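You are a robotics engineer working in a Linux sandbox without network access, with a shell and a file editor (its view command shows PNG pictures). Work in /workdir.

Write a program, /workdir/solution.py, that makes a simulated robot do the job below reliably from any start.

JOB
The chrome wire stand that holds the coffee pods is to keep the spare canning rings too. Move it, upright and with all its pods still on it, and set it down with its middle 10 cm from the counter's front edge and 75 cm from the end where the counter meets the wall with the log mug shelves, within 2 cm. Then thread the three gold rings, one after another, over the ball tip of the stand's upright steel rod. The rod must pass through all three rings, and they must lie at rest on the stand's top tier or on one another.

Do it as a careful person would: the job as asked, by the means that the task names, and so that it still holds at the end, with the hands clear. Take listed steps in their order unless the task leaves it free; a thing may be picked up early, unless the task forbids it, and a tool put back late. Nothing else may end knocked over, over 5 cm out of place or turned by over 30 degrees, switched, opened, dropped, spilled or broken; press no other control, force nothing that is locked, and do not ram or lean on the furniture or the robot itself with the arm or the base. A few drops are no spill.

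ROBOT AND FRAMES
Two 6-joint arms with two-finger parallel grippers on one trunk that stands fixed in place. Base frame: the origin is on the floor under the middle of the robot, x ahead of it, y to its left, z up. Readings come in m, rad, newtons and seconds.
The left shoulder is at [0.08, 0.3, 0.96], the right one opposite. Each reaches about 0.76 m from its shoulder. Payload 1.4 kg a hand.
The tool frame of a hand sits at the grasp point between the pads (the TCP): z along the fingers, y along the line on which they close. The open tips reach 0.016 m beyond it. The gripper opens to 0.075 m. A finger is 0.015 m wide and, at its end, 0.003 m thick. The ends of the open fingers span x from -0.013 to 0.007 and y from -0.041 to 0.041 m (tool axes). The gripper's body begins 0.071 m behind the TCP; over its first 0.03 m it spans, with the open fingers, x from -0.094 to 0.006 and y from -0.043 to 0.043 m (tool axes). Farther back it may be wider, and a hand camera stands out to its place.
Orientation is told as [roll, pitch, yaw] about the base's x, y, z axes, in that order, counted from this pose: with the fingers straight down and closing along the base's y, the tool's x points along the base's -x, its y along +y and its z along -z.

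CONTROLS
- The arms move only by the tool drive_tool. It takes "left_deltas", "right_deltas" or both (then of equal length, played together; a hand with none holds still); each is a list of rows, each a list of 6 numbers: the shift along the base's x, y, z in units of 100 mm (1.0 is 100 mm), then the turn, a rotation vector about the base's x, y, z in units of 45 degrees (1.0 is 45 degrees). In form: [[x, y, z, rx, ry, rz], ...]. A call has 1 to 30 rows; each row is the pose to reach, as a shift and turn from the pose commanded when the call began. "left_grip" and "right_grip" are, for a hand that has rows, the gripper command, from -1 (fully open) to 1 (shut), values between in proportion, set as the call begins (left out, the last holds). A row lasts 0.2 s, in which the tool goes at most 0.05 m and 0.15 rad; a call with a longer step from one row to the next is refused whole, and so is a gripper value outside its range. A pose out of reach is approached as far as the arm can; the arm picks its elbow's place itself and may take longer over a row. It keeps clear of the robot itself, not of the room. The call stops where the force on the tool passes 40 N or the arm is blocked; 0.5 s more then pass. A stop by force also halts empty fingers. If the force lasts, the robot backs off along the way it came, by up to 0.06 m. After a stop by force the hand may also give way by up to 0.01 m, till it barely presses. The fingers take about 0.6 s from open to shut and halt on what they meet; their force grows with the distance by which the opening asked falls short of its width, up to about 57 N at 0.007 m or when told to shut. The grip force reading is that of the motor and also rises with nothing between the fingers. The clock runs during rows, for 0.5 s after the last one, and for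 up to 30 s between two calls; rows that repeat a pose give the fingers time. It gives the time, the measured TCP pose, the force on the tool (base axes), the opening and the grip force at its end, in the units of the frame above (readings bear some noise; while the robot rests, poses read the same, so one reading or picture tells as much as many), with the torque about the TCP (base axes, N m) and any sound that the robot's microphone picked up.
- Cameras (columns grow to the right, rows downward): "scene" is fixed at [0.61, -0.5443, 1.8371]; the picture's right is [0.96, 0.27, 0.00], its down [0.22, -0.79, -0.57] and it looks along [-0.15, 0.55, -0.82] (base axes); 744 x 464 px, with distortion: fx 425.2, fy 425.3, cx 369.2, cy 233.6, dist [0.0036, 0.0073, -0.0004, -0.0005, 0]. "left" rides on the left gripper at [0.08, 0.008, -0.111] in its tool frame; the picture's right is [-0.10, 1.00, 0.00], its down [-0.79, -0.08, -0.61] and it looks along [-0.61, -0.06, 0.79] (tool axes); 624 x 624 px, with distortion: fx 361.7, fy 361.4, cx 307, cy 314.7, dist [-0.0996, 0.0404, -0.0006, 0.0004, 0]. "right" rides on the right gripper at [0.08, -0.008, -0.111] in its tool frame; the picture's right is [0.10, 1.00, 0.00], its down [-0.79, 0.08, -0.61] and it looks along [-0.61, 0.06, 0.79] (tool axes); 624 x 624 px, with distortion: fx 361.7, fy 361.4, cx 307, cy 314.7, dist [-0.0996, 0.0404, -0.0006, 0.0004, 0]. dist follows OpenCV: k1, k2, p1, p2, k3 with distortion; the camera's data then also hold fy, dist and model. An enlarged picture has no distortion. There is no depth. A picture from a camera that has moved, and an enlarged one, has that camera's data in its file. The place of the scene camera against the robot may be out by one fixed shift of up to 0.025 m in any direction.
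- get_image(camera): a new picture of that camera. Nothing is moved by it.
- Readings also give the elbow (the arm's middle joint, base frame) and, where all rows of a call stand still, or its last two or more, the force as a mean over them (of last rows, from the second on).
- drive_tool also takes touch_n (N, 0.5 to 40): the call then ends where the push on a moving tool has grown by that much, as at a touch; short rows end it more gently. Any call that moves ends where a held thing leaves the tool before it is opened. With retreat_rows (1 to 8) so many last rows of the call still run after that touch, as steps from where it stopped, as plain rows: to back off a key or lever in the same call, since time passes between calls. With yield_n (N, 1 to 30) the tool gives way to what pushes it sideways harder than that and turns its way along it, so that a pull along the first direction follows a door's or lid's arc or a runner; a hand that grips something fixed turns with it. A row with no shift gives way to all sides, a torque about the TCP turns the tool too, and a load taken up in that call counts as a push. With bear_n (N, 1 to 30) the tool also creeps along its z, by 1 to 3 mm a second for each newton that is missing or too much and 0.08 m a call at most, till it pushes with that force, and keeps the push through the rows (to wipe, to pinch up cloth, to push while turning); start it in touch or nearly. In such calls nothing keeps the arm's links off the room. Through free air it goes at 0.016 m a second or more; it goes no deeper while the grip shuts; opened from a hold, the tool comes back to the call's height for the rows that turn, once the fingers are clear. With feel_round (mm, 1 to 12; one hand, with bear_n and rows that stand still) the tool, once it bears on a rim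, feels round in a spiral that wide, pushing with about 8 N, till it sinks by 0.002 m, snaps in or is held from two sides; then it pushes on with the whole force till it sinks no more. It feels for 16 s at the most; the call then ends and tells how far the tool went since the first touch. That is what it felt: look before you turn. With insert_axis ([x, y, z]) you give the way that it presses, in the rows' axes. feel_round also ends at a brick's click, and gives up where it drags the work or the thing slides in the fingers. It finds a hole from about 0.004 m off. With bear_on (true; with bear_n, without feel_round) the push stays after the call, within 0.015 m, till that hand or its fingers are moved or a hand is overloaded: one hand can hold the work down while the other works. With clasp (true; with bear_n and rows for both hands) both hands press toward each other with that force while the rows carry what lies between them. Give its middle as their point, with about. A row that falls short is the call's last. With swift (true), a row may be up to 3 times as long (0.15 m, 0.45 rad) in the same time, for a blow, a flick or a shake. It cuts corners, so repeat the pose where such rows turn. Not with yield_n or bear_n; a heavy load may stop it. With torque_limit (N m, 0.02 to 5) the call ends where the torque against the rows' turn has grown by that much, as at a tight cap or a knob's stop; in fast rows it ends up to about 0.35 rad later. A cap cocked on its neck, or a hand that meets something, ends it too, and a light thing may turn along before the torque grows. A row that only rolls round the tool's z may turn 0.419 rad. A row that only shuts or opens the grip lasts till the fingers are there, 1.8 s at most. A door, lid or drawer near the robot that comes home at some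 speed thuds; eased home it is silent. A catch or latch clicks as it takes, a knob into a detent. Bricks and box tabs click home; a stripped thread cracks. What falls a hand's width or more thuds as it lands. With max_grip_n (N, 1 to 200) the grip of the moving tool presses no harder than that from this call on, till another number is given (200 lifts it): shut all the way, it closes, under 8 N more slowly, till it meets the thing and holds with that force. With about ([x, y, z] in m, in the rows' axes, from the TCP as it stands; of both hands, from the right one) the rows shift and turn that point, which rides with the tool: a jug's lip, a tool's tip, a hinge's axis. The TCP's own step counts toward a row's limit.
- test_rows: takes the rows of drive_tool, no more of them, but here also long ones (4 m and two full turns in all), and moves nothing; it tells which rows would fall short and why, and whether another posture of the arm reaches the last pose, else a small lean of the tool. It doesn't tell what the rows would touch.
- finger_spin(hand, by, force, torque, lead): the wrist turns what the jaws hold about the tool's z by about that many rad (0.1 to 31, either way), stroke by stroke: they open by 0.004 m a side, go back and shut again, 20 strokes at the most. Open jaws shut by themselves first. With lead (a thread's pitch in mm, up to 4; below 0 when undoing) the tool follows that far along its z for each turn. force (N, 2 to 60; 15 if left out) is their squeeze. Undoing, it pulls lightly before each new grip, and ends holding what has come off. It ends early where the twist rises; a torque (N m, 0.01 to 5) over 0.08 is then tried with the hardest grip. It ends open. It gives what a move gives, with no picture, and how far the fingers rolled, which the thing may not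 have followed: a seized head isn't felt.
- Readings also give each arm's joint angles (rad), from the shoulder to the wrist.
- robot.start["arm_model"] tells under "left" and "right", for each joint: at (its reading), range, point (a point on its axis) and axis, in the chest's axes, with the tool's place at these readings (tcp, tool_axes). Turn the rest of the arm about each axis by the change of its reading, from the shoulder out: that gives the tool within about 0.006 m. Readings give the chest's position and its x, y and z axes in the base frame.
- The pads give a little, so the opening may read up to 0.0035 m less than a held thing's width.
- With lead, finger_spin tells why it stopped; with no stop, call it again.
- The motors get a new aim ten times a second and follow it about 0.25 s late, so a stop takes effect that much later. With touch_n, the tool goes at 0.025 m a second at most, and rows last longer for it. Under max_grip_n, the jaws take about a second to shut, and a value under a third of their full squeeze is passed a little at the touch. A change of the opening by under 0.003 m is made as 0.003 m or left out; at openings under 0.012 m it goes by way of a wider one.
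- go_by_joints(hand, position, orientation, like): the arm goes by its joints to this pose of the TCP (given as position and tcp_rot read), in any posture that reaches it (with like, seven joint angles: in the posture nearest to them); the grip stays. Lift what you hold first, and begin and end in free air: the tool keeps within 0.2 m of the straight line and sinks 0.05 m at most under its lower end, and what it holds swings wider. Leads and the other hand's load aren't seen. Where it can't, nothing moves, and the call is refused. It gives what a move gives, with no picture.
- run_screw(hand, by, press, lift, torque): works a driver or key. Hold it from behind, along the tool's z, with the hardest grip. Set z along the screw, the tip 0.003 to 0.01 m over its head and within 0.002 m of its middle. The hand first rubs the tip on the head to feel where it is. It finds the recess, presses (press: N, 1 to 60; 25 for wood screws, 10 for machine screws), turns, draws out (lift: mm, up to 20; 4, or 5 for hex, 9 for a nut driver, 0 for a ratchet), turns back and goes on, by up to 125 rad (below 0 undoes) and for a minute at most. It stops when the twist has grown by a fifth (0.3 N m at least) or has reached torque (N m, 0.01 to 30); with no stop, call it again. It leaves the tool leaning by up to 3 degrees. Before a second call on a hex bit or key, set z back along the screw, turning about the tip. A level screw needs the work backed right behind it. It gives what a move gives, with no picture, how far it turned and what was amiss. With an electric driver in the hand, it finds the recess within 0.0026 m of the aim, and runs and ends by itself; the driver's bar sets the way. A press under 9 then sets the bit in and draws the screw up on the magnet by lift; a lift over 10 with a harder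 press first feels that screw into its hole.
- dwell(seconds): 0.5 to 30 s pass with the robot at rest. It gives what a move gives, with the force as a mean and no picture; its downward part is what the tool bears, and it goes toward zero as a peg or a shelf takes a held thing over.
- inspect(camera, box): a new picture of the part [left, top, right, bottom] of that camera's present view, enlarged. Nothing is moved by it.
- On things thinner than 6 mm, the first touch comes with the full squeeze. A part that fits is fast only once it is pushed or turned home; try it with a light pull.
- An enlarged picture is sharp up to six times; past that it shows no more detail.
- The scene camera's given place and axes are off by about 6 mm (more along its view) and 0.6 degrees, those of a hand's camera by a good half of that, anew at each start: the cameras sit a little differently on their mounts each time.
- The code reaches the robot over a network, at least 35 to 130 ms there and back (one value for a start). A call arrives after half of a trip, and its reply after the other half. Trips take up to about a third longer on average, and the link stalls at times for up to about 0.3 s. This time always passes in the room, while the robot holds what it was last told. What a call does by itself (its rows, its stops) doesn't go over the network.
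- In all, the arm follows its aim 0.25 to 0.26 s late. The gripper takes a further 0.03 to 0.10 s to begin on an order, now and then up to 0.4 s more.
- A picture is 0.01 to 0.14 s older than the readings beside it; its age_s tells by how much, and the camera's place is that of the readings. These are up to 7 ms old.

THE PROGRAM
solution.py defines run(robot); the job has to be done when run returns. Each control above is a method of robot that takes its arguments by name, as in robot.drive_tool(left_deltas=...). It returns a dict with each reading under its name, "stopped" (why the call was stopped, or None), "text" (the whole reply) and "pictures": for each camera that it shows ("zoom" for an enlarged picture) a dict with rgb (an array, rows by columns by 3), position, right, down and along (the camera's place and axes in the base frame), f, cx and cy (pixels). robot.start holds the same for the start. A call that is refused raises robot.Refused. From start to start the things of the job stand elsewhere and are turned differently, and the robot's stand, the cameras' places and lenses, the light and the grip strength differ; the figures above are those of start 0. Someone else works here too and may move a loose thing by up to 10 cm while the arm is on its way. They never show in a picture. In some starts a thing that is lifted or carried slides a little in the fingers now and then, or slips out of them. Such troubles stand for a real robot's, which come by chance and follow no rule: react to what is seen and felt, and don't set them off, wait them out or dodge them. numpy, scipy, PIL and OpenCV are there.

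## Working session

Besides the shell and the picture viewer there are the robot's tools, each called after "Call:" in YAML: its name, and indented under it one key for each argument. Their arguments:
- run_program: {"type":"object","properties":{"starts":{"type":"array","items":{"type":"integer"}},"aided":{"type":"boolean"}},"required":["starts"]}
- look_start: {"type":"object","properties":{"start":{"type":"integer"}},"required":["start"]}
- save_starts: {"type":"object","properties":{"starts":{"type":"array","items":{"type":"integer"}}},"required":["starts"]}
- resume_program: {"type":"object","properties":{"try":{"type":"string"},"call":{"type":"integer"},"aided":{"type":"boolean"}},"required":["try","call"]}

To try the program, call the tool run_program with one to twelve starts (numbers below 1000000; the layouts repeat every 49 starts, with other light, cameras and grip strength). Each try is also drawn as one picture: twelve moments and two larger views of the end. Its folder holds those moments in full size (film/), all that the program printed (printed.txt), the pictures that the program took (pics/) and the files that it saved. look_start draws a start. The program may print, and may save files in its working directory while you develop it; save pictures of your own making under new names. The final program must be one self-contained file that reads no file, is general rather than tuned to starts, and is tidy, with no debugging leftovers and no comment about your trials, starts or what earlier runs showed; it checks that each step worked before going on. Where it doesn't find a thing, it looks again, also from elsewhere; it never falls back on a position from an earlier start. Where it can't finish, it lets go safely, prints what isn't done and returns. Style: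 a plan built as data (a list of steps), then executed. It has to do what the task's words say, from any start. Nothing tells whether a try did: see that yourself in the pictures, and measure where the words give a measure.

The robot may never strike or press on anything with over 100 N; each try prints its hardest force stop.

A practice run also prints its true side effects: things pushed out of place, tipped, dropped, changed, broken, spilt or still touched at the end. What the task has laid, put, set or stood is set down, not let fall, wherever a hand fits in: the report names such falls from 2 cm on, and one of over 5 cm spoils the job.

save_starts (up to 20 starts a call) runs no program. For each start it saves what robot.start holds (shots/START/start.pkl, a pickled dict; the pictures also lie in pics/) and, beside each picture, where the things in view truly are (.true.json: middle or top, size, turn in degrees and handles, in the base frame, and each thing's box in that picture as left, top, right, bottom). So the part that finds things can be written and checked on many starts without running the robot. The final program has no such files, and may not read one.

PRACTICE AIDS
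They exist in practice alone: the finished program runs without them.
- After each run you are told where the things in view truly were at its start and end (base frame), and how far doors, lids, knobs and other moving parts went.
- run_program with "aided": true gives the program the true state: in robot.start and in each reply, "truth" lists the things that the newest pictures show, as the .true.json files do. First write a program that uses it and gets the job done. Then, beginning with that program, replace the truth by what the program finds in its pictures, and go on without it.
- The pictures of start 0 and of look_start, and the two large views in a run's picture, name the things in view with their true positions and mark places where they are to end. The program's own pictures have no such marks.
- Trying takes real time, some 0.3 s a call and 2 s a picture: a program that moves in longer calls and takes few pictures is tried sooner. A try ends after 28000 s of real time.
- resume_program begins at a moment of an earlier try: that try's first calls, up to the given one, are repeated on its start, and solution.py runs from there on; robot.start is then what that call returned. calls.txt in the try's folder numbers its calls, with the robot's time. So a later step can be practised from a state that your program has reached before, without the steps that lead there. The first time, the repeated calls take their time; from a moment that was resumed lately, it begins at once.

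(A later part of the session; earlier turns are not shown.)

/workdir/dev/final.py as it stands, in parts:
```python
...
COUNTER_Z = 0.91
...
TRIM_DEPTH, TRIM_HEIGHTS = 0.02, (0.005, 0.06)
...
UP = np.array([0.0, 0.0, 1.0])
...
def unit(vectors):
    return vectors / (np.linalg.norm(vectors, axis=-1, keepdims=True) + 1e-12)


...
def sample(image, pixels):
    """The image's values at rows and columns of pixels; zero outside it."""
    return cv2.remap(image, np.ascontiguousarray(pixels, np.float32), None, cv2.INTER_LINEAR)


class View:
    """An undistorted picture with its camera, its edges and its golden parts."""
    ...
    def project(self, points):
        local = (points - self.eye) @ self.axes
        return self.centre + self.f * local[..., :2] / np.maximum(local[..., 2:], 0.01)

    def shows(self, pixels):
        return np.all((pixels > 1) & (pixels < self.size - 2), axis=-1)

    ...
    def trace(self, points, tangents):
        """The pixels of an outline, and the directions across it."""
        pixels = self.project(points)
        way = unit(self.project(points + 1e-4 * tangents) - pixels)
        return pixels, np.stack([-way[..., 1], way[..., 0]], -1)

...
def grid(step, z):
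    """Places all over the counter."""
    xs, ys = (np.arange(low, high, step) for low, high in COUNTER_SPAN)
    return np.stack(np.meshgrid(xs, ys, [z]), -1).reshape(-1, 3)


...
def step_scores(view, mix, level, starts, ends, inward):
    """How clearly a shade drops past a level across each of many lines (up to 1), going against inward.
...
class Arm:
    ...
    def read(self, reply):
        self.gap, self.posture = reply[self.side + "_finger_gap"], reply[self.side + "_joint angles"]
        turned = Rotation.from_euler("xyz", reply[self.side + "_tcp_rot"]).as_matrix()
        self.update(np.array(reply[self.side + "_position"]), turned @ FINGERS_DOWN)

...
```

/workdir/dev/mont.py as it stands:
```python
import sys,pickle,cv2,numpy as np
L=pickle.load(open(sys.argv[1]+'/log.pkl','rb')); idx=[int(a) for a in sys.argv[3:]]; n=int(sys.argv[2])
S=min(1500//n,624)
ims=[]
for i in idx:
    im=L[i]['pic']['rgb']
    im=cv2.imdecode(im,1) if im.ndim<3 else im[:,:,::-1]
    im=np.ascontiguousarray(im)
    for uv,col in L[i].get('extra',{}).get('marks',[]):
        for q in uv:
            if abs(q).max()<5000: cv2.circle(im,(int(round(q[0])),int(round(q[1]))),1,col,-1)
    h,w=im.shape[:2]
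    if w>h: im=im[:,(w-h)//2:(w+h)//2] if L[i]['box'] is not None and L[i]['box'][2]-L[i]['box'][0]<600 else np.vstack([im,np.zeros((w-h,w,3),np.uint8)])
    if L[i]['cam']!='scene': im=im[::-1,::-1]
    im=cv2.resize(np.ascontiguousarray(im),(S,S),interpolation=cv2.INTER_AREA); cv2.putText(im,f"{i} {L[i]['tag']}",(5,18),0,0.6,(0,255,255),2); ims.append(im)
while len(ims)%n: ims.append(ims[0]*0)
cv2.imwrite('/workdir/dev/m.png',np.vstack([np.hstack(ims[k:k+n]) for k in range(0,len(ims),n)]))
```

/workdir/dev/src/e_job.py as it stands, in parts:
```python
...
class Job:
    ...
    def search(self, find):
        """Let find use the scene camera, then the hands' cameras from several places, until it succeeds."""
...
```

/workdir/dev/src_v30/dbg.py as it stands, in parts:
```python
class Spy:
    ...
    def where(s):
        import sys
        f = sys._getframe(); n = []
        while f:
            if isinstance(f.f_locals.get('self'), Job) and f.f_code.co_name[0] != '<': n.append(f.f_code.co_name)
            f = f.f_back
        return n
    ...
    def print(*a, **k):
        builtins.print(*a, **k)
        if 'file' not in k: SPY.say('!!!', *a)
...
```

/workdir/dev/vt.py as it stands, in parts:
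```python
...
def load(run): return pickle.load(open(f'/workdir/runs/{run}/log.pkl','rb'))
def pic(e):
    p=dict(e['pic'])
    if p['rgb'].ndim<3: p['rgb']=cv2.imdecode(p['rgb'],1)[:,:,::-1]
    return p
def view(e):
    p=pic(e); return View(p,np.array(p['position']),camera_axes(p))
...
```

Call:
run_program:
  starts: [9,19,26,2,4,5,6,7,8,11]
  aided: true

```text
start 9: the program ran to its end; ended at 307 s after 245 calls; force stops 0; side effects: none; picture: runs/032_start9/film.png
truly, at the start (base frame, m): pod stand middle [0.651, 0.379, 1.035], turned -96.0 degrees; canning ring middle [0.544, 0.115, 0.917], turned -99.0 degrees; canning ring middle [0.623, -0.021, 0.917], turned -178.0 degrees; canning ring middle [0.551, -0.362, 0.917], turned -48.0 degrees; coffee pod middle [0.617, 0.35, 0.94], turned -96.0 degrees; coffee pod middle [0.622, 0.413, 0.94], turned -96.0 degrees; coffee pod middle [0.68, 0.345, 0.94], turned -96.0 degrees; coffee pod middle [0.685, 0.408, 0.94], turned -96.0 degrees; coffee cabinet right drawer middle [0.717, -0.274, 0.742], slid to 0.0 (shut 0.0, open 0.384); coffee cabinet left drawer middle [0.717, 0.242, 0.742], slid to 0.0 (shut 0.0, open 0.384)
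truly, at the end (base frame, m): pod stand middle [0.6, -0.196, 1.035], turned -153.0 degrees; canning ring middle [0.603, -0.194, 1.116], turned -123.0 degrees; canning ring middle [0.6, -0.195, 1.086], turned 168.0 degrees; canning ring middle [0.596, -0.194, 1.101], turned -29.0 degrees; coffee pod middle [0.557, -0.183, 0.94], turned -153.0 degrees; coffee pod middle [0.586, -0.238, 0.94], turned -153.0 degrees; red door curtain middle [0.055, 0.472, 1.195], turned to 0.0 degrees (shut 0.0, open 80.0); coffee pod middle [0.613, -0.154, 0.94], turned -153.0 degrees; coffee pod middle [0.643, -0.21, 0.94], turned -154.0 degrees; back door middle [0.035, 0.631, 0.861], turned to 0.0 degrees (shut 0.0, open 100.0)
truly, parts that move: coffee cabinet right drawer slides from 0 (shut) to 384 (open) mm: 0 at the start, 0 to 0 on the way, 0 at the end; coffee cabinet left drawer slides from 0 (shut) to 384 (open) mm: 0 at the start, 0 to 0 on the way, 0 at the end; red door curtain turns from 0 (shut) to 80 (open) degrees: 0 at the start, 0 to 0 on the way, 0 at the end; back door turns from 0 (shut) to 100 (open) degrees: 0 at the start, 0 to 0 on the way, 0 at the end; ceiling light switch turns from -25 (shut) to 25 (open) degrees: -25 at the start, -25 to -25 on the way, -25 at the end; coffee maker lid turns from 0 (shut) to 75 (open) degrees: 54.9 at the start, 54.9 to 54.9 on the way, 54.9 at the end; pendant light switch turns from -25 (shut) to 25 (open) degrees: 25 at the start, 25 to 25 on the way, 25 at the end; pod coffee maker large cup button slides from 0 (shut) to 3 (open) mm: -0 at the start, -0 to -0 on the way, -0 at the end
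Done: the stand is at its new place with the three rings on its rod.

start 19: the program ran to its end; ended at 246 s after 205 calls; force stops 0; side effects: none; picture: runs/032_start19/film.png
truly, at the start (base frame, m): pod stand middle [0.631, 0.427, 1.035], turned -92.0 degrees; canning ring middle [0.511, 0.227, 0.917], turned 31.0 degrees; canning ring middle [0.573, 0.11, 0.917], turned 5.0 degrees; canning ring middle [0.538, -0.275, 0.917], turned -88.0 degrees; back door lever middle [0.298, 0.731, 0.98], turned to -0.0 degrees (shut 0.0, open 45.0); coffee cabinet right drawer middle [0.667, -0.174, 0.742], slid to 0.0 (shut 0.0, open 0.384); coffee pod middle [0.6, 0.459, 0.94], turned -92.0 degrees; coffee pod middle [0.599, 0.396, 0.94], turned -92.0 degrees; back door middle [-0.015, 0.731, 0.861], turned to 0.0 degrees (shut 0.0, open 100.0); red door curtain middle [0.005, 0.572, 1.195], turned to 0.0 degrees (shut 0.0, open 80.0); coffee pod middle [0.663, 0.458, 0.94], turned -92.0 degrees; coffee pod middle [0.662, 0.395, 0.94], turned -92.0 degrees
truly, at the end (base frame, m): pod stand middle [0.545, -0.095, 1.035], turned -148.0 degrees; coffee counter top [0.772, -0.752, 0.91], turned -90.0 degrees; canning ring middle [0.554, -0.094, 1.116], turned -1.0 degrees; canning ring middle [0.556, -0.093, 1.101], turned -9.0 degrees; canning ring middle [0.548, -0.094, 1.086], turned -68.0 degrees; coffee pod middle [0.535, -0.139, 0.94], turned -148.0 degrees; coffee pod middle [0.501, -0.086, 0.94], turned -148.0 degrees; coffee pod middle [0.59, -0.105, 0.94], turned -149.0 degrees; coffee pod middle [0.554, -0.052, 0.94], turned -148.0 degrees; back door lever middle [0.298, 0.731, 0.98], turned to -0.0 degrees (shut 0.0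, open 45.0)
truly, parts that move: back door lever turns from 0 (shut) to 45 (open) degrees: -0 at the start, -0 to -0 on the way, -0 at the end; coffee cabinet right drawer slides from 0 (shut) to 384 (open) mm: 0 at the start, 0 to 0 on the way, 0 at the end; back door turns from 0 (shut) to 100 (open) degrees: 0 at the start, 0 to 0 on the way, 0 at the end; red door curtain turns from 0 (shut) to 80 (open) degrees: 0 at the start, 0 to 0 on the way, 0 at the end; coffee cabinet left drawer slides from 0 (shut) to 384 (open) mm: 0 at the start, 0 to 0 on the way, 0 at the end; coffee maker lid turns from 0 (shut) to 75 (open) degrees: 54.9 at the start, 54.9 to 54.9 on the way, 54.9 at the end; pod coffee maker small cup button slides from 0 (shut) to 3 (open) mm: -0 at the start, -0 to -0 on the way, -0 at the end; pod coffee maker large cup button slides from 0 (shut) to 3 (open) mm: -0 at the start, -0 to -0 on the way, -0 at the end
Done: the stand is at its new place with the three rings on its rod.

start 26: the program ran to its end; ended at 258 s after 204 calls; force stops 0; side effects: none; picture: runs/032_start26/film.png
truly, at the start (base frame, m): pod stand middle [0.605, 0.45, 1.035], turned -4.0 degrees; canning ring middle [0.587, 0.209, 0.917], turned -168.0 degrees; canning ring middle [0.493, 0.094, 0.917], turned -62.0 degrees; canning ring middle [0.563, -0.289, 0.917], turned -95.0 degrees; back door lever middle [0.298, 0.731, 0.98], turned to -0.0 degrees (shut 0.0, open 45.0); coffee pod middle [0.575, 0.483, 0.94], turned -4.0 degrees; coffee pod middle [0.572, 0.42, 0.94], turned -4.0 degrees; coffee cabinet right drawer middle [0.667, -0.174, 0.742], slid to 0.0 (shut 0.0, open 0.384); back door middle [-0.015, 0.731, 0.861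], turned to 0.0 degrees (shut 0.0, open 100.0); coffee pod middle [0.638, 0.48, 0.94], turned -4.0 degrees; coffee pod middle [0.635, 0.417, 0.94], turned -4.0 degrees; red door curtain middle [0.005, 0.572, 1.195], turned to 0.0 degrees (shut 0.0, open 80.0)
truly, at the end (base frame, m): pod stand middle [0.546, -0.094, 1.035], turned -60.0 degrees; canning ring middle [0.548, -0.094, 1.116], turned 141.0 degrees; canning ring middle [0.548, -0.096, 1.086], turned -89.0 degrees; canning ring middle [0.549, -0.094, 1.101], turned -49.0 degrees; coffee pod middle [0.535, -0.137, 0.94], turned -60.0 degrees; coffee pod middle [0.502, -0.082, 0.94], turned -60.0 degrees; coffee pod middle [0.592, -0.105, 0.94], turned -60.0 degrees; coffee pod middle [0.558, -0.05, 0.94], turned -60.0 degrees; back door lever middle [0.298, 0.731, 0.98], turned to -0.0 degrees (shut 0.0, open 45.0)
truly, parts that move: back door lever turns from 0 (shut) to 45 (open) degrees: -0 at the start, -0 to -0 on the way, -0 at the end; coffee cabinet right drawer slides from 0 (shut) to 384 (open) mm: 0 at the start, 0 to 0 on the way, 0 at the end; back door turns from 0 (shut) to 100 (open) degrees: 0 at the start, 0 to 0 on the way, 0 at the end; red door curtain turns from 0 (shut) to 80 (open) degrees: 0 at the start, 0 to 0 on the way, 0 at the end; coffee cabinet left drawer slides from 0 (shut) to 384 (open) mm: 0 at the start, 0 to 0 on the way, 0 at the end; coffee maker lid turns from 0 (shut) to 75 (open) degrees: 54.9 at the start, 54.9 to 54.9 on the way, 54.9 at the end; pendant light switch turns from -25 (shut) to 25 (open) degrees: 25 at the start, 25 to 25 on the way, 25 at the end; ceiling light switch turns from -25 (shut) to 25 (open) degrees: -25 at the start, -25 to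 -25 on the way, -25 at the end
Done: the stand is at its new place with the three rings on its rod.

start 2: the program ran to its end; ended at 215 s after 186 calls; force stops 0; side effects: none; picture: runs/032_start2/film.png
truly, at the start (base frame, m): pod stand middle [0.638, 0.305, 1.035], turned 94.0 degrees; canning ring middle [0.531, 0.133, 0.917], turned 158.0 degrees; canning ring middle [0.601, 0.017, 0.917], turned 168.0 degrees; canning ring middle [0.587, -0.454, 0.917], turned -52.0 degrees; coffee pod middle [0.604, 0.334, 0.94], turned 94.0 degrees; coffee pod middle [0.609, 0.271, 0.94], turned 94.0 degrees; coffee pod middle [0.667, 0.339, 0.94], turned 94.0 degrees; coffee pod middle [0.672, 0.276, 0.94], turned 94.0 degrees; coffee cabinet right drawer middle [0.667, -0.274, 0.742], slid to 0.0 (shut 0.0, open 0.384); coffee cabinet left drawer middle [0.667, 0.242, 0.742], slid to 0.0 (shut 0.0, open 0.384); back door lever middle [0.298, 0.631, 0.98], turned to -0.0 degrees (shut 0.0, open 45.0); creamer canister middle [0.715, 0.03, 1.035], turned -25.0 degrees
truly, at the end (base frame, m): pod stand middle [0.544, -0.198, 1.035], turned 41.0 degrees; canning ring middle [0.542, -0.196, 1.116], turned 127.0 degrees; canning ring middle [0.543, -0.196, 1.086], turned 142.0 degrees; canning ring middle [0.541, -0.194, 1.101], turned -15.0 degrees; coffee pod middle [0.5, -0.195, 0.94], turned 41.0 degrees; coffee pod middle [0.54, -0.241, 0.94], turned 42.0 degrees; coffee pod middle [0.547, -0.153, 0.94], turned 41.0 degrees; back door lever middle [0.298, 0.631, 0.98], turned to -0.0 degrees (shut 0.0, open 45.0); coffee pod middle [0.592, -0.201, 0.94], turned 40.0 degrees; red door curtain middle [0.005, 0.472, 1.195],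 turned to 0.0 degrees (shut 0.0, open 80.0); back door middle [-0.015, 0.631, 0.861], turned to 0.0 degrees (shut 0.0, open 100.0)
truly, parts that move: coffee cabinet right drawer slides from 0 (shut) to 384 (open) mm: 0 at the start, 0 to 0 on the way, 0 at the end; coffee cabinet left drawer slides from 0 (shut) to 384 (open) mm: 0 at the start, 0 to 0 on the way, 0 at the end; back door lever turns from 0 (shut) to 45 (open) degrees: -0 at the start, -0 to -0 on the way, -0 at the end; red door curtain turns from 0 (shut) to 80 (open) degrees: 0 at the start, 0 to 0 on the way, 0 at the end; back door turns from 0 (shut) to 100 (open) degrees: 0 at the start, 0 to 0 on the way, 0 at the end; coffee maker lid turns from 0 (shut) to 75 (open) degrees: 54.9 at the start, 54.9 to 54.9 on the way, 54.9 at the end; pod coffee maker small cup button slides from 0 (shut) to 3 (open) mm: -0 at the start, -0 to -0 on the way, -0 at the end; pendant light switch turns from -25 (shut) to 25 (open) degrees: 25 at the start, 25 to 25 on the way, 25 at the end
Done: the stand is at its new place with the three rings on its rod.

start 4: the program ran to its end; ended at 225 s after 196 calls; force stops 0; side effects: none; picture: runs/032_start4/film.png
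truly, at the start (base frame, m): pod stand middle [0.657, 0.41, 1.035], turned 92.0 degrees; canning ring middle [0.555, 0.123, 0.917], turned 152.0 degrees; canning ring middle [0.547, -0.049, 0.917], turned -87.0 degrees; canning ring middle [0.628, -0.381, 0.917], turned -149.0 degrees; coffee pod middle [0.627, 0.376, 0.94], turned 92.0 degrees; coffee pod middle [0.623, 0.44, 0.94], turned 92.0 degrees; coffee cabinet right drawer middle [0.667, -0.274, 0.742], slid to 0.0 (shut 0.0, open 0.384); coffee pod middle [0.691, 0.38, 0.94], turned 92.0 degrees; coffee cabinet left drawer middle [0.667, 0.242, 0.742], slid to 0.0 (shut 0.0, open 0.384); coffee pod middle [0.687, 0.444, 0.94], turned 92.0 degrees; back door lever middle [0.298, 0.631, 0.98], turned to -0.0 degrees (shut 0.0, open 45.0); creamer canister middle [0.715, 0.03, 1.035], turned -25.0 degrees
truly, at the end (base frame, m): pod stand middle [0.545, -0.195, 1.035], turned 30.0 degrees; canning ring middle [0.552, -0.195, 1.116], turned 111.0 degrees; canning ring middle [0.548, -0.196, 1.086], turned -112.0 degrees; canning ring middle [0.552, -0.193, 1.101], turned -119.0 degrees; coffee pod middle [0.502, -0.184, 0.94], turned 30.0 degrees; coffee pod middle [0.534, -0.238, 0.94], turned 30.0 degrees; coffee pod middle [0.556, -0.152, 0.94], turned 30.0 degrees; back door lever middle [0.298, 0.631, 0.98], turned to -0.0 degrees (shut 0.0, open 45.0); coffee pod middle [0.589, -0.206, 0.94], turned 30.0 degrees; red door curtain middle [0.005, 0.472, 1.195], turned to 0.0 degrees (shut 0.0, open 80.0); back door middle [-0.015, 0.631, 0.861], turned to 0.0 degrees (shut 0.0, open 100.0)
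truly, parts that move: coffee cabinet right drawer slides from 0 (shut) to 384 (open) mm: 0 at the start, 0 to 0 on the way, 0 at the end; coffee cabinet left drawer slides from 0 (shut) to 384 (open) mm: 0 at the start, 0 to 0 on the way, 0 at the end; back door lever turns from 0 (shut) to 45 (open) degrees: -0 at the start, -0 to -0 on the way, -0 at the end; red door curtain turns from 0 (shut) to 80 (open) degrees: 0 at the start, 0 to 0 on the way, 0 at the end; back door turns from 0 (shut) to 100 (open) degrees: 0 at the start, 0 to 0 on the way, 0 at the end; coffee maker lid turns from 0 (shut) to 75 (open) degrees: 54.9 at the start, 54.9 to 54.9 on the way, 54.9 at the end; pendant light switch turns from -25 (shut) to 25 (open) degrees: 25 at the start, 25 to 25 on the way, 25 at the end; ceiling light switch turns from -25 (shut) to 25 (open) degrees: -25 at the start, -25 to -25 on the way, -25 at the end
Done: the stand is at its new place with the three rings on its rod.

start 5: the program ran to its end; ended at 217 s after 188 calls; force stops 0; side effects: none; picture: runs/032_start5/film.png
truly, at the start (base frame, m): pod stand middle [0.598, 0.379, 1.035], turned -84.0 degrees; canning ring middle [0.57, 0.077, 0.917], turned -175.0 degrees; canning ring middle [0.523, -0.052, 0.917], turned 151.0 degrees; canning ring middle [0.643, -0.426, 0.917], turned 170.0 degrees; coffee pod middle [0.57, 0.344, 0.94], turned -84.0 degrees; coffee pod middle [0.563, 0.407, 0.94], turned -84.0 degrees; coffee pod middle [0.633, 0.351, 0.94], turned -84.0 degrees; coffee pod middle [0.626, 0.414, 0.94], turned -84.0 degrees; coffee cabinet right drawer middle [0.667, -0.274, 0.742], slid to 0.0 (shut 0.0, open 0.384); coffee cabinet left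 drawer middle [0.667, 0.242, 0.742], slid to 0.0 (shut 0.0, open 0.384); back door lever middle [0.298, 0.631, 0.98], turned to -0.0 degrees (shut 0.0, open 45.0); creamer canister middle [0.715, 0.03, 1.035], turned -25.0 degrees
truly, at the end (base frame, m): pod stand middle [0.546, -0.193, 1.035], turned -147.0 degrees; canning ring middle [0.548, -0.194, 1.116], turned 150.0 degrees; canning ring middle [0.548, -0.194, 1.086], turned 130.0 degrees; canning ring middle [0.548, -0.193, 1.101], turned -149.0 degrees; coffee pod middle [0.502, -0.184, 0.94], turned -147.0 degrees; coffee pod middle [0.537, -0.237, 0.94], turned -147.0 degrees; coffee pod middle [0.554, -0.149, 0.94], turned -147.0 degrees; back door lever middle [0.298, 0.631, 0.98], turned to -0.0 degrees (shut 0.0, open 45.0); coffee pod middle [0.59, -0.202, 0.94], turned -147.0 degrees; red door curtain middle [0.005, 0.472, 1.195], turned to 0.0 degrees (shut 0.0, open 80.0); back door middle [-0.015, 0.631, 0.861], turned to 0.0 degrees (shut 0.0, open 100.0); coffee cabinet left drawer middle [0.667, 0.242, 0.742], slid to 0.0 (shut 0.0, open 0.384)
truly, parts that move: coffee cabinet right drawer slides from 0 (shut) to 384 (open) mm: 0 at the start, 0 to 0 on the way, 0 at the end; coffee cabinet left drawer slides from 0 (shut) to 384 (open) mm: 0 at the start, 0 to 0 on the way, 0 at the end; back door lever turns from 0 (shut) to 45 (open) degrees: -0 at the start, -0 to -0 on the way, -0 at the end; red door curtain turns from 0 (shut) to 80 (open) degrees: 0 at the start, 0 to 0 on the way, 0 at the end; back door turns from 0 (shut) to 100 (open) degrees: 0 at the start, 0 to 0 on the way, 0 at the end; pendant light switch turns from -25 (shut) to 25 (open) degrees: 25 at the start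, 25 to 25 on the way, 25 at the end; ceiling light switch turns from -25 (shut) to 25 (open) degrees: -25 at the start, -25 to -25 on the way, -25 at the end; coffee maker lid turns from 0 (shut) to 75 (open) degrees: 54.9 at the start, 54.9 to 54.9 on the way, 54.9 at the end
Done: the stand is at its new place with the three rings on its rod.

start 6: the program ran to its end; ended at 260 s after 209 calls; force stops 0; side effects: none; picture: runs/032_start6/film.png
truly, at the start (base frame, m): pod stand middle [0.646, 0.345, 1.035], turned -2.0 degrees; canning ring middle [0.591, 0.205, 0.917], turned -171.0 degrees; canning ring middle [0.57, 0.078, 0.917], turned 52.0 degrees; canning ring middle [0.686, -0.349, 0.917], turned 124.0 degrees; coffee pod middle [0.614, 0.314, 0.94], turned -2.0 degrees; coffee pod middle [0.615, 0.377, 0.94], turned -2.0 degrees; coffee cabinet left drawer middle [0.717, 0.292, 0.742], slid to 0.0 (shut 0.0, open 0.384); coffee cabinet right drawer middle [0.717, -0.224, 0.742], slid to 0.0 (shut 0.0, open 0.384); back door lever middle [0.348, 0.681, 0.98], turned to -0.0 degrees (shut 0.0, open 45.0)
truly, at the end (base frame, m): pod stand middle [0.598, -0.149, 1.035], turned -54.0 degrees; canning ring middle [0.608, -0.147, 1.116], turned 137.0 degrees; canning ring middle [0.606, -0.145, 1.101], turned 16.0 degrees; canning ring middle [0.605, -0.147, 1.086], turned 166.0 degrees; coffee pod middle [0.554, -0.143, 0.94], turned -54.0 degrees; coffee pod middle [0.592, -0.193, 0.94], turned -54.0 degrees; coffee pod middle [0.604, -0.104, 0.94], turned -54.0 degrees; back door lever middle [0.348, 0.681, 0.98], turned to -0.0 degrees (shut 0.0, open 45.0); red door curtain middle [0.055, 0.522, 1.195],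 turned to 0.0 degrees (shut 0.0, open 80.0); coffee pod middle [0.643, -0.155, 0.94], turned -54.0 degrees; back door middle [0.035, 0.681, 0.861], turned to 0.0 degrees (shut 0.0, open 100.0)
truly, parts that move: coffee cabinet left drawer slides from 0 (shut) to 384 (open) mm: 0 at the start, 0 to 0 on the way, 0 at the end; coffee cabinet right drawer slides from 0 (shut) to 384 (open) mm: 0 at the start, 0 to 0 on the way, 0 at the end; back door lever turns from 0 (shut) to 45 (open) degrees: -0 at the start, -0 to -0 on the way, -0 at the end; red door curtain turns from 0 (shut) to 80 (open) degrees: 0 at the start, 0 to 0 on the way, 0 at the end; back door turns from 0 (shut) to 100 (open) degrees: 0 at the start, 0 to 0 on the way, 0 at the end; coffee maker lid turns from 0 (shut) to 75 (open) degrees: 54.9 at the start, 54.9 to 54.9 on the way, 54.9 at the end; pendant light switch turns from -25 (shut) to 25 (open) degrees: 25 at the start, 25 to 25 on the way, 25 at the end; ceiling light switch turns from -25 (shut) to 25 (open) degrees: -25 at the start, -25 to -25 on the way, -25 at the end
Done: the stand is at its new place with the three rings on its rod.

start 7: the program ran to its end; ended at 226 s after 188 calls; force stops 0; side effects: none; picture: runs/032_start7/film.png
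truly, at the start (base frame, m): pod stand middle [0.65, 0.43, 1.035], turned 0.0 degrees; canning ring middle [0.578, 0.125, 0.917], turned 47.0 degrees; canning ring middle [0.512, -0.014, 0.917], turned -109.0 degrees; canning ring middle [0.666, -0.306, 0.917], turned -94.0 degrees; coffee pod middle [0.619, 0.398, 0.94], turned 0.0 degrees; coffee pod middle [0.618, 0.461, 0.94], turned 0.0 degrees; coffee pod middle [0.682, 0.399, 0.94], turned 0.0 degrees; coffee cabinet left drawer middle [0.667, 0.292, 0.742], slid to 0.0 (shut 0.0, open 0.384); coffee cabinet right drawer middle [0.667, -0.224, 0.742], slid to 0.0 (shut 0.0, open 0.384); coffee pod middle [0.681, 0.462, 0.94], turned 0.0 degrees; back door lever middle [0.298, 0.681, 0.98], turned to -0.0 degrees (shut 0.0, open 45.0); creamer canister middle [0.715, 0.08, 1.035], turned -25.0 degrees
truly, at the end (base frame, m): pod stand middle [0.547, -0.147, 1.035], turned -61.0 degrees; canning ring middle [0.558, -0.148, 1.116], turned 16.0 degrees; canning ring middle [0.551, -0.149, 1.086], turned -132.0 degrees; canning ring middle [0.554, -0.149, 1.101], turned -70.0 degrees; coffee pod middle [0.504, -0.135, 0.94], turned -61.0 degrees; coffee pod middle [0.535, -0.191, 0.94], turned -61.0 degrees; coffee pod middle [0.559, -0.104, 0.94], turned -61.0 degrees; coffee pod middle [0.59, -0.159, 0.94], turned -61.0 degrees; back door lever middle [0.298, 0.681, 0.98], turned to -0.0 degrees (shut 0.0, open 45.0); red door curtain middle [0.005, 0.522, 1.195], turned to 0.0 degrees (shut 0.0, open 80.0)
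truly, parts that move: coffee cabinet left drawer slides from 0 (shut) to 384 (open) mm: 0 at the start, 0 to 0 on the way, 0 at the end; coffee cabinet right drawer slides from 0 (shut) to 384 (open) mm: 0 at the start, 0 to 0 on the way, 0 at the end; back door lever turns from 0 (shut) to 45 (open) degrees: -0 at the start, -0 to -0 on the way, -0 at the end; red door curtain turns from 0 (shut) to 80 (open) degrees: 0 at the start, 0 to 0 on the way, 0 at the end; coffee maker lid turns from 0 (shut) to 75 (open) degrees: 54.9 at the start, 54.9 to 54.9 on the way, 54.9 at the end; pendant light switch turns from -25 (shut) to 25 (open) degrees: 25 at the start, 25 to 25 on the way, 25 at the end; ceiling light switch turns from -25 (shut) to 25 (open) degrees: -25 at the start, -25 to -25 on the way, -25 at the end; pod coffee maker small cup button slides from 0 (shut) to 3 (open) mm: -0 at the start, -0 to -0 on the way, -0 at the end
Done: the stand is at its new place with the three rings on its rod.

start 8: the program ran to its end; ended at 307 s after 226 calls; force stops 0; side effects: none; picture: runs/032_start8/film.png
truly, at the start (base frame, m): pod stand middle [0.653, 0.326, 1.035], turned 8.0 degrees; canning ring middle [0.488, 0.113, 0.917], turned 9.0 degrees; canning ring middle [0.566, -0.05, 0.917], turned -146.0 degrees; canning ring middle [0.568, -0.355, 0.917], turned -59.0 degrees; coffee pod middle [0.617, 0.353, 0.94], turned 8.0 degrees; coffee pod middle [0.626, 0.29, 0.94], turned 8.0 degrees; coffee pod middle [0.68, 0.362, 0.94], turned 8.0 degrees; coffee pod middle [0.689, 0.299, 0.94], turned 8.0 degrees; coffee cabinet right drawer middle [0.667, -0.274, 0.742], slid to 0.0 (shut 0.0, open 0.384); coffee cabinet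 left drawer middle [0.667, 0.242, 0.742], slid to 0.0 (shut 0.0, open 0.384); back door lever middle [0.298, 0.631, 0.98], turned to -0.0 degrees (shut 0.0, open 45.0); creamer canister middle [0.715, 0.03, 1.035], turned -25.0 degrees
truly, at the end (base frame, m): pod stand middle [0.546, -0.144, 1.035], turned -43.0 degrees; canning ring middle [0.548, -0.146, 1.116], turned -14.0 degrees; canning ring middle [0.547, -0.145, 1.086], turned -153.0 degrees; canning ring middle [0.547, -0.145, 1.101], turned -37.0 degrees; coffee pod middle [0.501, -0.146, 0.94], turned -43.0 degrees; coffee pod middle [0.548, -0.189, 0.94], turned -43.0 degrees; back door lever middle [0.298, 0.631, 0.98], turned to -0.0 degrees (shut 0.0, open 45.0); coffee pod middle [0.544, -0.099, 0.94], turned -43.0 degrees; coffee pod middle [0.591, -0.142, 0.94], turned -43.0 degrees; red door curtain middle [0.005, 0.472, 1.195], turned to 0.0 degrees (shut 0.0, open 80.0); back door middle [-0.015, 0.631, 0.861], turned to 0.0 degrees (shut 0.0, open 100.0)
truly, parts that move: coffee cabinet right drawer slides from 0 (shut) to 384 (open) mm: 0 at the start, 0 to 0 on the way, 0 at the end; coffee cabinet left drawer slides from 0 (shut) to 384 (open) mm: 0 at the start, 0 to 0 on the way, 0 at the end; back door lever turns from 0 (shut) to 45 (open) degrees: -0 at the start, -0 to -0 on the way, -0 at the end; red door curtain turns from 0 (shut) to 80 (open) degrees: 0 at the start, 0 to 0 on the way, 0 at the end; back door turns from 0 (shut) to 100 (open) degrees: 0 at the start, 0 to 0 on the way, 0 at the end; coffee maker lid turns from 0 (shut) to 75 (open) degrees: 54.9 at the start, 54.9 to 54.9 on the way, 54.9 at the end; pod coffee maker small cup button slides from 0 (shut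) to 3 (open) mm: -0 at the start, -0 to -0 on the way, -0 at the end; pendant light switch turns from -25 (shut) to 25 (open) degrees: 25 at the start, 25 to 25 on the way, 25 at the end
thread ring 2: the ring has been moved
Done: the stand is at its new place with the three rings on its rod.

start 11: the program ran to its end; ended at 244 s after 210 calls; force stops 0; side effects: none; picture: runs/032_start11/film.png
truly, at the start (base frame, m): pod stand middle [0.64, 0.357, 1.035], turned -4.0 degrees; canning ring middle [0.49, 0.115, 0.917], turned 4.0 degrees; canning ring middle [0.524, -0.026, 0.917], turned 38.0 degrees; canning ring middle [0.528, -0.416, 0.917], turned -90.0 degrees; coffee pod middle [0.606, 0.327, 0.94], turned -4.0 degrees; coffee pod middle [0.61, 0.391, 0.94], turned -4.0 degrees; coffee pod middle [0.67, 0.323, 0.94], turned -4.0 degrees; coffee pod middle [0.674, 0.387, 0.94], turned -4.0 degrees; coffee cabinet right drawer middle [0.667, -0.274, 0.742], slid to 0.0 (shut 0.0, open 0.384); coffee cabinet left drawer middle [0.667, 0.242, 0.742], slid to 0.0 (shut 0.0, open 0.384); back door lever middle [0.298, 0.631, 0.98], turned to -0.0 degrees (shut 0.0, open 45.0); creamer canister middle [0.715, 0.03, 1.035], turned -25.0 degrees
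truly, at the end (base frame, m): pod stand middle [0.546, -0.201, 1.035], turned -61.0 degrees; canning ring middle [0.542, -0.202, 1.116], turned -19.0 degrees; canning ring middle [0.546, -0.202, 1.086], turned 23.0 degrees; canning ring middle [0.545, -0.2, 1.101], turned -60.0 degrees; coffee pod middle [0.502, -0.19, 0.94], turned -61.0 degrees; coffee pod middle [0.534, -0.244, 0.94], turned -61.0 degrees; coffee pod middle [0.558, -0.158, 0.94], turned -61.0 degrees; back door lever middle [0.298, 0.631, 0.98], turned to -0.0 degrees (shut 0.0, open 45.0); coffee pod middle [0.589, -0.213, 0.94], turned -61.0 degrees; red door curtain middle [0.005, 0.472, 1.195], turned to 0.0 degrees (shut 0.0, open 80.0); back door middle [-0.015, 0.631, 0.861], turned to 0.0 degrees (shut 0.0, open 100.0); coffee cabinet right drawer middle [0.667, -0.274, 0.742], slid to 0.0 (shut 0.0, open 0.384)
truly, parts that move: coffee cabinet right drawer slides from 0 (shut) to 384 (open) mm: 0 at the start, 0 to 0 on the way, 0 at the end; coffee cabinet left drawer slides from 0 (shut) to 384 (open) mm: 0 at the start, 0 to 0 on the way, 0 at the end; back door lever turns from 0 (shut) to 45 (open) degrees: -0 at the start, -0 to -0 on the way, -0 at the end; red door curtain turns from 0 (shut) to 80 (open) degrees: 0 at the start, 0 to 0 on the way, 0 at the end; back door turns from 0 (shut) to 100 (open) degrees: 0 at the start, 0 to 0 on the way, 0 at the end; coffee maker lid turns from 0 (shut) to 75 (open) degrees: 54.9 at the start, 54.9 to 54.9 on the way, 54.9 at the end; pendant light switch turns from -25 (shut) to 25 (open) degrees: 25 at the start, 25 to 25 on the way, 25 at the end; ceiling light switch turns from -25 (shut) to 25 (open) degrees: -25 at the start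, -25 to -25 on the way, -25 at the end
Done: the stand is at its new place with the three rings on its rod.
```

```bash
cd /workdir; grep -n -B1 'WALL' runs/032_start8/trace.txt; for r in runs/03[012]_*; do echo $r $(grep WALL $r/trace.txt | sed 's/ *WALL *//; s/910.//; s/\] \[.*\]/]/' ); done; python3 dev/mont.py runs/032_start8 3 $(grep -B1 WALL runs/032_start8/trace.txt | grep -o 'PIC [0-9]*' | cut -d' ' -f2) 7
```

```text
15-[12] PIC 8 scene see_corner<search 
16:     WALL [436. 607. 910.] [ 0.004 -1.     0.   ] 0.33
--
128-[98] PIC 36 scene see_corner<move_stand 
129:     WALL [437. 553. 910.] [ 0.004 -1.     0.   ] 0.0
runs/030_start21 [450. 603. ] 0.57 [450. 603. ] 0.97
runs/030_start31 [445. 552. ] 0.58 [445. 552. ] 0.88
runs/030_start33 [503. 551. ] 0.7 [503. 550. ] 0.93 [503. 550. ] 0.92
runs/030_start35 [495. 553. ] 0.49 [495. 553. ] 0.86 [495. 553. ] 0.84
runs/031_start10 [467. 559. ] 0.33 [467. 559. ] 0.94
runs/031_start12 [438. 553. ] 0.37 [438. 553. ] 0.92 [438. 553. ] 0.91
runs/031_start15 [450. 568. ] 0.84 [450. 568. ] 0.93
runs/031_start16 [514. 592. ] 0.55 [514. 592. ] 0.87
runs/031_start20 [445. 605. ] 0.62 [445. 605. ] 0.93
runs/031_start27 [490. 551. ] 0.51 [490. 551. ] 0.95 [490. 551. ] 0.94
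runs/031_start29 [446. 560. ] 0.4 [447. 560. ] 0.69
runs/031_start9 [501. 562. ] 0.51
runs/032_start11 [457. 556. ] 0.0 [457. 556. ] 0.0 [459. 770. ] 0.0 [457. 556. ] 0.44 [456. 556. ] 0.95
runs/032_start19 [464. 654. ] 0.78 [462. 653. ] 0.94
runs/032_start2 [435. 556. ] 0.56 [435. 555. ] 0.94
runs/032_start26 [452. 658. ] 0.57 [451. 657. ] 0.96
runs/032_start4 [451. 562. ] 0.53 [453. 562. ] 0.98
runs/032_start5 [454. 570. ] 0.26 [454. 570. ] 0.51
runs/032_start6 [497. 594. ] 0.44 [496. 593. ] 0.73
runs/032_start7 [459. 591. ] 0.7 [459. 591. ] 0.95
runs/032_start8 [436. 607. ] 0.33 [437. 553. ] 0.0
runs/032_start9 [501. 562. ] 0.5 [501. 561. ] 0.86 [501. 561. ] 0.86
```

View /workdir/dev/m.png

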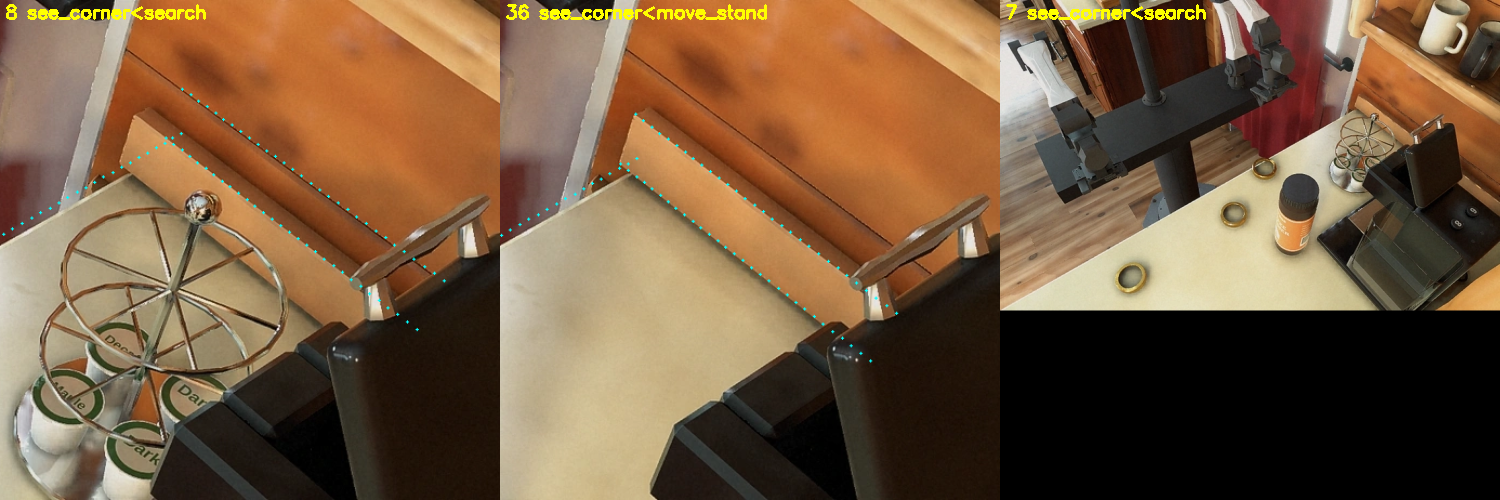

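```bash
cd /workdir/dev; ls t*.py | tr '\n' ' '; grep -l find_wall t*.py; cat > w1.py <<'E'
from vt import *
import re,os
# collect all wall pictures of the scene camera with pose and the front edge
S=[]
for f in sorted(glob.glob('/workdir/runs/0*/trace.txt')):
    run=f.split('/')[3]; L=open(f).read().split('\n')
    idx=[(int(re.search(r'PIC (\d+) (\w+)',a).group(1)),b) for a,b in zip(L,L[1:]) if 'WALL' in b and 'PIC' in a]
    if not idx or not os.path.exists(f'/workdir/runs/{run}/log.pkl'): continue
    log=load(run); st=int(run.split('start')[1])
    for i,b in idx:
        e=log[i]
        if 'pose' not in e['extra']: continue
        nums=[float(x) for x in re.findall(r'-?\d+\.?\d*',b)]
        S.append(dict(run=run,st=st,i=i,cam=e['cam'],tag=e['tag'],pic=e['pic'],pose=e['extra']['pose'],corner=np.array(nums[:3])/1000,along=unit(np.array(nums[3:6])),score=nums[6]))
seen=set(); T=[]
for s in S[::-1]:
    k=(s['st'],s['tag'],s['cam'],round(s['score'],1))
    if k not in seen: seen.add(k); T.append(s)
T=sorted(T,key=lambda s:(s['st'],s['run'],s['i'])); pickle.dump(T,open('wallset.pkl','wb')); print(len(S),len(T),sorted({s['st'] for s in T}))
E
python3 w1.py; cat t2[0-9].py | grep -n -i 'find_wall' | head
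```

```text
t1.py t10.py t11.py t12.py t13.py t14.py t15.py t16.py t17.py t18.py t2.py t20.py t21.py t22.py t23.py t24.py t25.py t26.py t27.py t28.py t29.py t3.py t30.py t31.py t32.py t33.py t34.py t35.py t36.py t4.py t5.py t6.py t7.py t8.py t9.py tab.py tri.py t7.py
104 59 [0, 1, 2, 3, 4, 5, 6, 7, 8, 9, 10, 11, 12, 14, 15, 16, 17, 19, 20, 21, 22, 26, 27, 28, 29, 31, 33, 35]
```

```bash
cd /workdir/dev; cat t7.py; cat > w2.py <<'E'
from vt import *
np.set_printoptions(precision=2)
T=pickle.load(open('wallset.pkl','rb'))
OY={1:.05,3:.05,6:.05,7:.05,16:.05,17:.05,18:.05,19:.1,20:.05,21:.05,22:.05,26:.1}
for s in T:
    if s['cam']!='scene' or 'move_stand' not in s['tag']: continue
    v=View(pic(s),*s['pose']); a=s['along']; inw=np.cross(UP,a); c=s['corner']
    shade=np.log(v.rgb+10)@np.float32((-2,1,1)); patch=v.project(grid(0.02,COUNTER_Z)); ref=np.median(sample(shade,patch[v.shows(patch)][None]))
    def med(d,z):
        P=v.project(c+d*a+z*UP+np.linspace(0.02,0.2,50)[:,None]*inw); ok=v.shows(P); return np.median(sample(shade,P[ok][None]))-ref if ok.any() else np.nan
    print(s['run'],s['score'],round(c[1]-.55-OY.get(s['st'],0),3),f'ref{ref:.2f}',np.array([med(.05,0),med(.03,0),med(.024,0),med(.02,.012),med(.02,.03),med(.02,.052),med(.01,.06),med(0,.07),med(0,.09),med(0,.12)]))
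E
python3 w2.py
```

```text
from t5 import *
import vt
P=pickle.load(open('cal.pkl','rb')); cb=vt.step_scores; sc=[]
def spy(*a): r=cb(*a); sc.append(r); return r
vt.step_scores=spy
def rep(v,w,off,s):
    a,b=find_front_edge(v); al=unit(a-b); c=find_wall(w,b,al); inw=np.cross(UP,al)
    G=c+.0925*inw+.75*al if c is not None else off*np.nan
    lo,up=sc[-2:]; t=(lo+.1)*(up+.1); k=t.argmax(); t2=t.copy(); t2[max(k-20,0):k+20]=-9
    print(s,((G-off-[.5475,-.2,.91])*1000)[:2].round().tolist(),'%.2f %.2f (%.2f/%.2f)'%(lo[k],up[k],t[k],t2.max()),end=' | ' if s%3<2 else '\n')
for s in range(36):
    v,T,st=start(s); off=offset(T); v.eye,v.axes=P[s]; rep(v,v,off,s)
for s,run in enumerate(('007_start0','008_start1','008_start2','008_start3')):
    L=load(run); v=view(L[1]); w=view(L[2]); off=offset(L[0]['truth']); v.eye,v.axes=w.eye,w.axes=P[s]; rep(v,w,off,s)
012_start0 0.89 0.0 ref-0.44 [-0.01 -0.06 -0.   -0.62 -0.57 -0.55 -0.97 -1.35 -1.16 -1.06]
012_start1 0.47 0.002 ref-0.24 [-0.13 -0.17 -0.12 -0.72 -0.59 -0.62 -1.05 -0.97 -1.3  -1.27]
032_start2 0.94 0.005 ref-0.62 [-0.01 -0.04  0.02 -0.65 -0.6  -0.57 -0.95 -1.32 -1.42 -1.12]
022_start3 0.97 -0.003 ref-0.56 [-0.03 -0.08  0.02 -0.63 -0.46 -0.6  -0.96 -1.43 -1.15 -1.19]
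032_start4 0.98 0.012 ref-0.58 [ 0.01 -0.02  0.08 -0.62 -0.55 -0.51 -0.93 -1.38 -1.32 -1.11]
032_start5 0.51 0.02 ref-0.59 [-0.02 -0.03  0.07 -0.5  -0.51 -0.29 -0.8  -0.43 -0.63  0.08]
032_start6 0.73 -0.007 ref-0.51 [ 0.01 -0.06 -0.03 -0.62 -0.36 -0.64 -0.97 -1.38 -1.27 -1.25]
032_start7 0.95 -0.009 ref-0.43 [-0.06 -0.11 -0.04 -0.7  -0.63 -0.58 -0.95 -1.41 -1.32 -1.18]
032_start8 0.0 0.003 ref-0.69 [ 0.12  0.05  0.08 -0.52 -0.44 -0.38 -0.87 -1.35 -1.1  -1.07]
032_start9 0.86 0.011 ref-0.57 [-0.09 -0.1  -0.03 -0.7  -0.58 -0.46 -0.99 -0.55 -1.39 -0.87]
031_start10 0.94 0.009 ref-0.59 [-0.06 -0.1  -0.02 -0.62 -0.58 -0.55 -0.98 -1.35 -1.37 -1.13]
032_start11 0.95 0.006 ref-0.66 [ 0.02 -0.02  0.08 -0.59 -0.54 -0.5  -0.89 -1.37 -1.06 -1.07]
031_start12 0.91 0.003 ref-0.59 [-0.03 -0.08 -0.03 -0.59 -0.55 -0.52 -1.   -1.24 -1.43 -1.07]
031_start15 0.93 0.018 ref-0.66 [-0.   -0.04  0.07 -0.58 -0.53 -0.49 -0.9  -1.26 -1.37 -1.04]
031_start16 0.87 -0.008 ref-0.41 [ 0.01 -0.06  0.02 -0.61 -0.55 -0.34 -0.94 -0.67 -0.76 -0.93]
013_start17 0.92 0.013 ref-0.56 [-0.05 -0.06  0.01 -0.71 -0.66 -0.6  -0.93 -0.95 -1.34 -0.55]
032_start19 0.94 0.003 ref-0.46 [-0.14 -0.17 -0.11 -0.78 -0.69 -0.52 -1.01 -1.04 -0.83 -0.9 ]
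031_start20 0.93 0.005 ref-0.41 [-0.07 -0.1  -0.03 -0.7  -0.64 -0.61 -0.94 -1.31 -1.32 -1.14]
030_start21 0.97 0.003 ref-0.49 [-0.09 -0.12 -0.02 -0.67 -0.6  -0.59 -0.99 -1.38 -1.52 -1.14]
022_start22 0.93 -0.012 ref-0.31 [-0.12 -0.15 -0.09 -0.79 -0.72 -0.69 -1.02 -1.48 -1.5  -1.26]
032_start26 0.96 0.007 ref-0.49 [-0.11 -0.14 -0.06 -0.73 -0.65 -0.62 -1.02 -1.5  -1.16 -1.21]
031_start27 0.94 0.001 ref-0.73 [-0.02 -0.04  0.07 -0.63 -0.57 -0.53 -0.92 -1.27 -1.39 -1.11]
026_start28 0.89 0.002 ref-0.47 [-0.04 -0.07  0.03 -0.68 -0.63 -0.6  -0.92 -1.4  -1.34 -1.16]
031_start29 0.69 0.01 ref-0.40 [-0.06 -0.11 -0.08 -0.74 -0.42 -0.68 -1.04 -1.4  -1.22 -1.25]
030_start31 0.88 0.002 ref-0.69 [ 0.01 -0.02  0.1  -0.67 -0.59 -0.56 -0.88 -1.35 -1.32 -1.1 ]
030_start33 0.92 0.0 ref-0.47 [-0.06 -0.08 -0.01 -0.68 -0.62 -0.59 -0.95 -1.4  -1.48 -1.19]
030_start35 0.86 0.003 ref-0.68 [-0.03 -0.05  0.06 -0.59 -0.57 -0.51 -0.87 -0.74 -1.26 -0.1 ]
030_start35 0.84 0.003 ref-0.69 [-0.03 -0.04  0.06 -0.58 -0.56 -0.49 -0.87 -0.74 -1.22 -0.09]
```

```bash
cd /workdir/dev; cat > w3.py <<'E'
from vt import *
np.set_printoptions(precision=2)
T=pickle.load(open('wallset.pkl','rb'))
OY={1:.05,3:.05,6:.05,7:.05,16:.05,17:.05,18:.05,19:.1,20:.05,21:.05,22:.05,26:.1}
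def variants(view,near,along):
    places, inward = near + np.arange(-0.2, 0.2, 0.001)[:, None] * along, np.cross(UP, along)
    st=lambda z,level: step_scores(view, (-2, 1, 1), level, places + z * UP, places + z * UP + 0.26 * inward, along)
    up=st(0.06,-0.9); up2=st(0.06,-0.8); a=st(0.005,-0.42); b=st(0.005,-0.3)
    shade=np.log(view.rgb+10)@np.float32((-2,1,1)); patch=view.project(grid(0.02,COUNTER_Z)); shade-=np.median(sample(shade,patch[view.shows(patch)][None]))
    pts=np.linspace(places+0.015*along+0.01*inward,places+0.015*along+0.26*inward,100,axis=1)
    bare=(sample(shade,view.project(pts))>-0.28).mean(1)
    return places,[(a+.1)*(up+.1),(b+.1)*(up+.1),(b+.1)*(up+.1)*bare**2,(b+.1)*(up2+.1)*bare**2]
R=[]
def rep(name,v,near,along,wy):
    places,V=variants(v,near,along); out=[]
    for sc in V:
        true=np.abs(places[:,1]+TRIM_DEPTH-wy)<0.028; k=np.where(true,sc,-9).argmax(); far=np.abs(np.arange(len(sc))-k)>20
        out.append((sc[k],sc[far].max()))
    R.append(out)
    if min(t/max(r,1e-3) for t,r in out)<3: print(name,' | '.join(f'{t:.2f}/{r:.2f}' for t,r in out))
for s in T:
    if s['cam']!='scene': continue
    v=View(pic(s),*s['pose']); wy=.55+OY.get(s['st'],0); near=s['corner']+s['along']*(s['corner'][1]-.55)
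    rep(s['run']+' '+s['tag'][11:],v,near,s['along'],wy)
R=np.array(R); print(len(R),'min true',R[:,:,0].min(0),'max rival',R[:,:,1].max(0),'min ratio',(R[:,:,0]/R[:,:,1]).min(0))
E
python3 w3.py
```

```text
012_start1 search 0.22/0.08 | 0.23/0.08 | 0.20/0.07 | 0.20/0.07
032_start5 search 0.28/0.15 | 0.30/0.11 | 0.29/0.02 | 0.39/0.01
032_start8 search 0.11/0.27 | 0.14/0.30 | 0.12/0.15 | 0.18/0.17
032_start8 move_stand 0.41/0.34 | 0.42/0.32 | 0.40/0.01 | 0.53/0.01
032_start11 search 0.39/0.35 | 0.43/0.34 | 0.40/0.02 | 0.52/0.02
032_start11 search 0.41/0.34 | 0.45/0.32 | 0.42/0.01 | 0.53/0.01
032_start11 move_stand 0.87/0.35 | 0.87/0.21 | 0.87/0.01 | 0.90/0.01
031_start12 search 0.32/0.12 | 0.32/0.06 | 0.17/0.02 | 0.18/0.02
030_start35 search 0.44/0.17 | 0.49/0.12 | 0.45/0.02 | 0.49/0.03
58 min true [0.11 0.14 0.12 0.18] max rival [0.35 0.34 0.15 0.17] min ratio [0.39 0.46 0.84 1.08]
```

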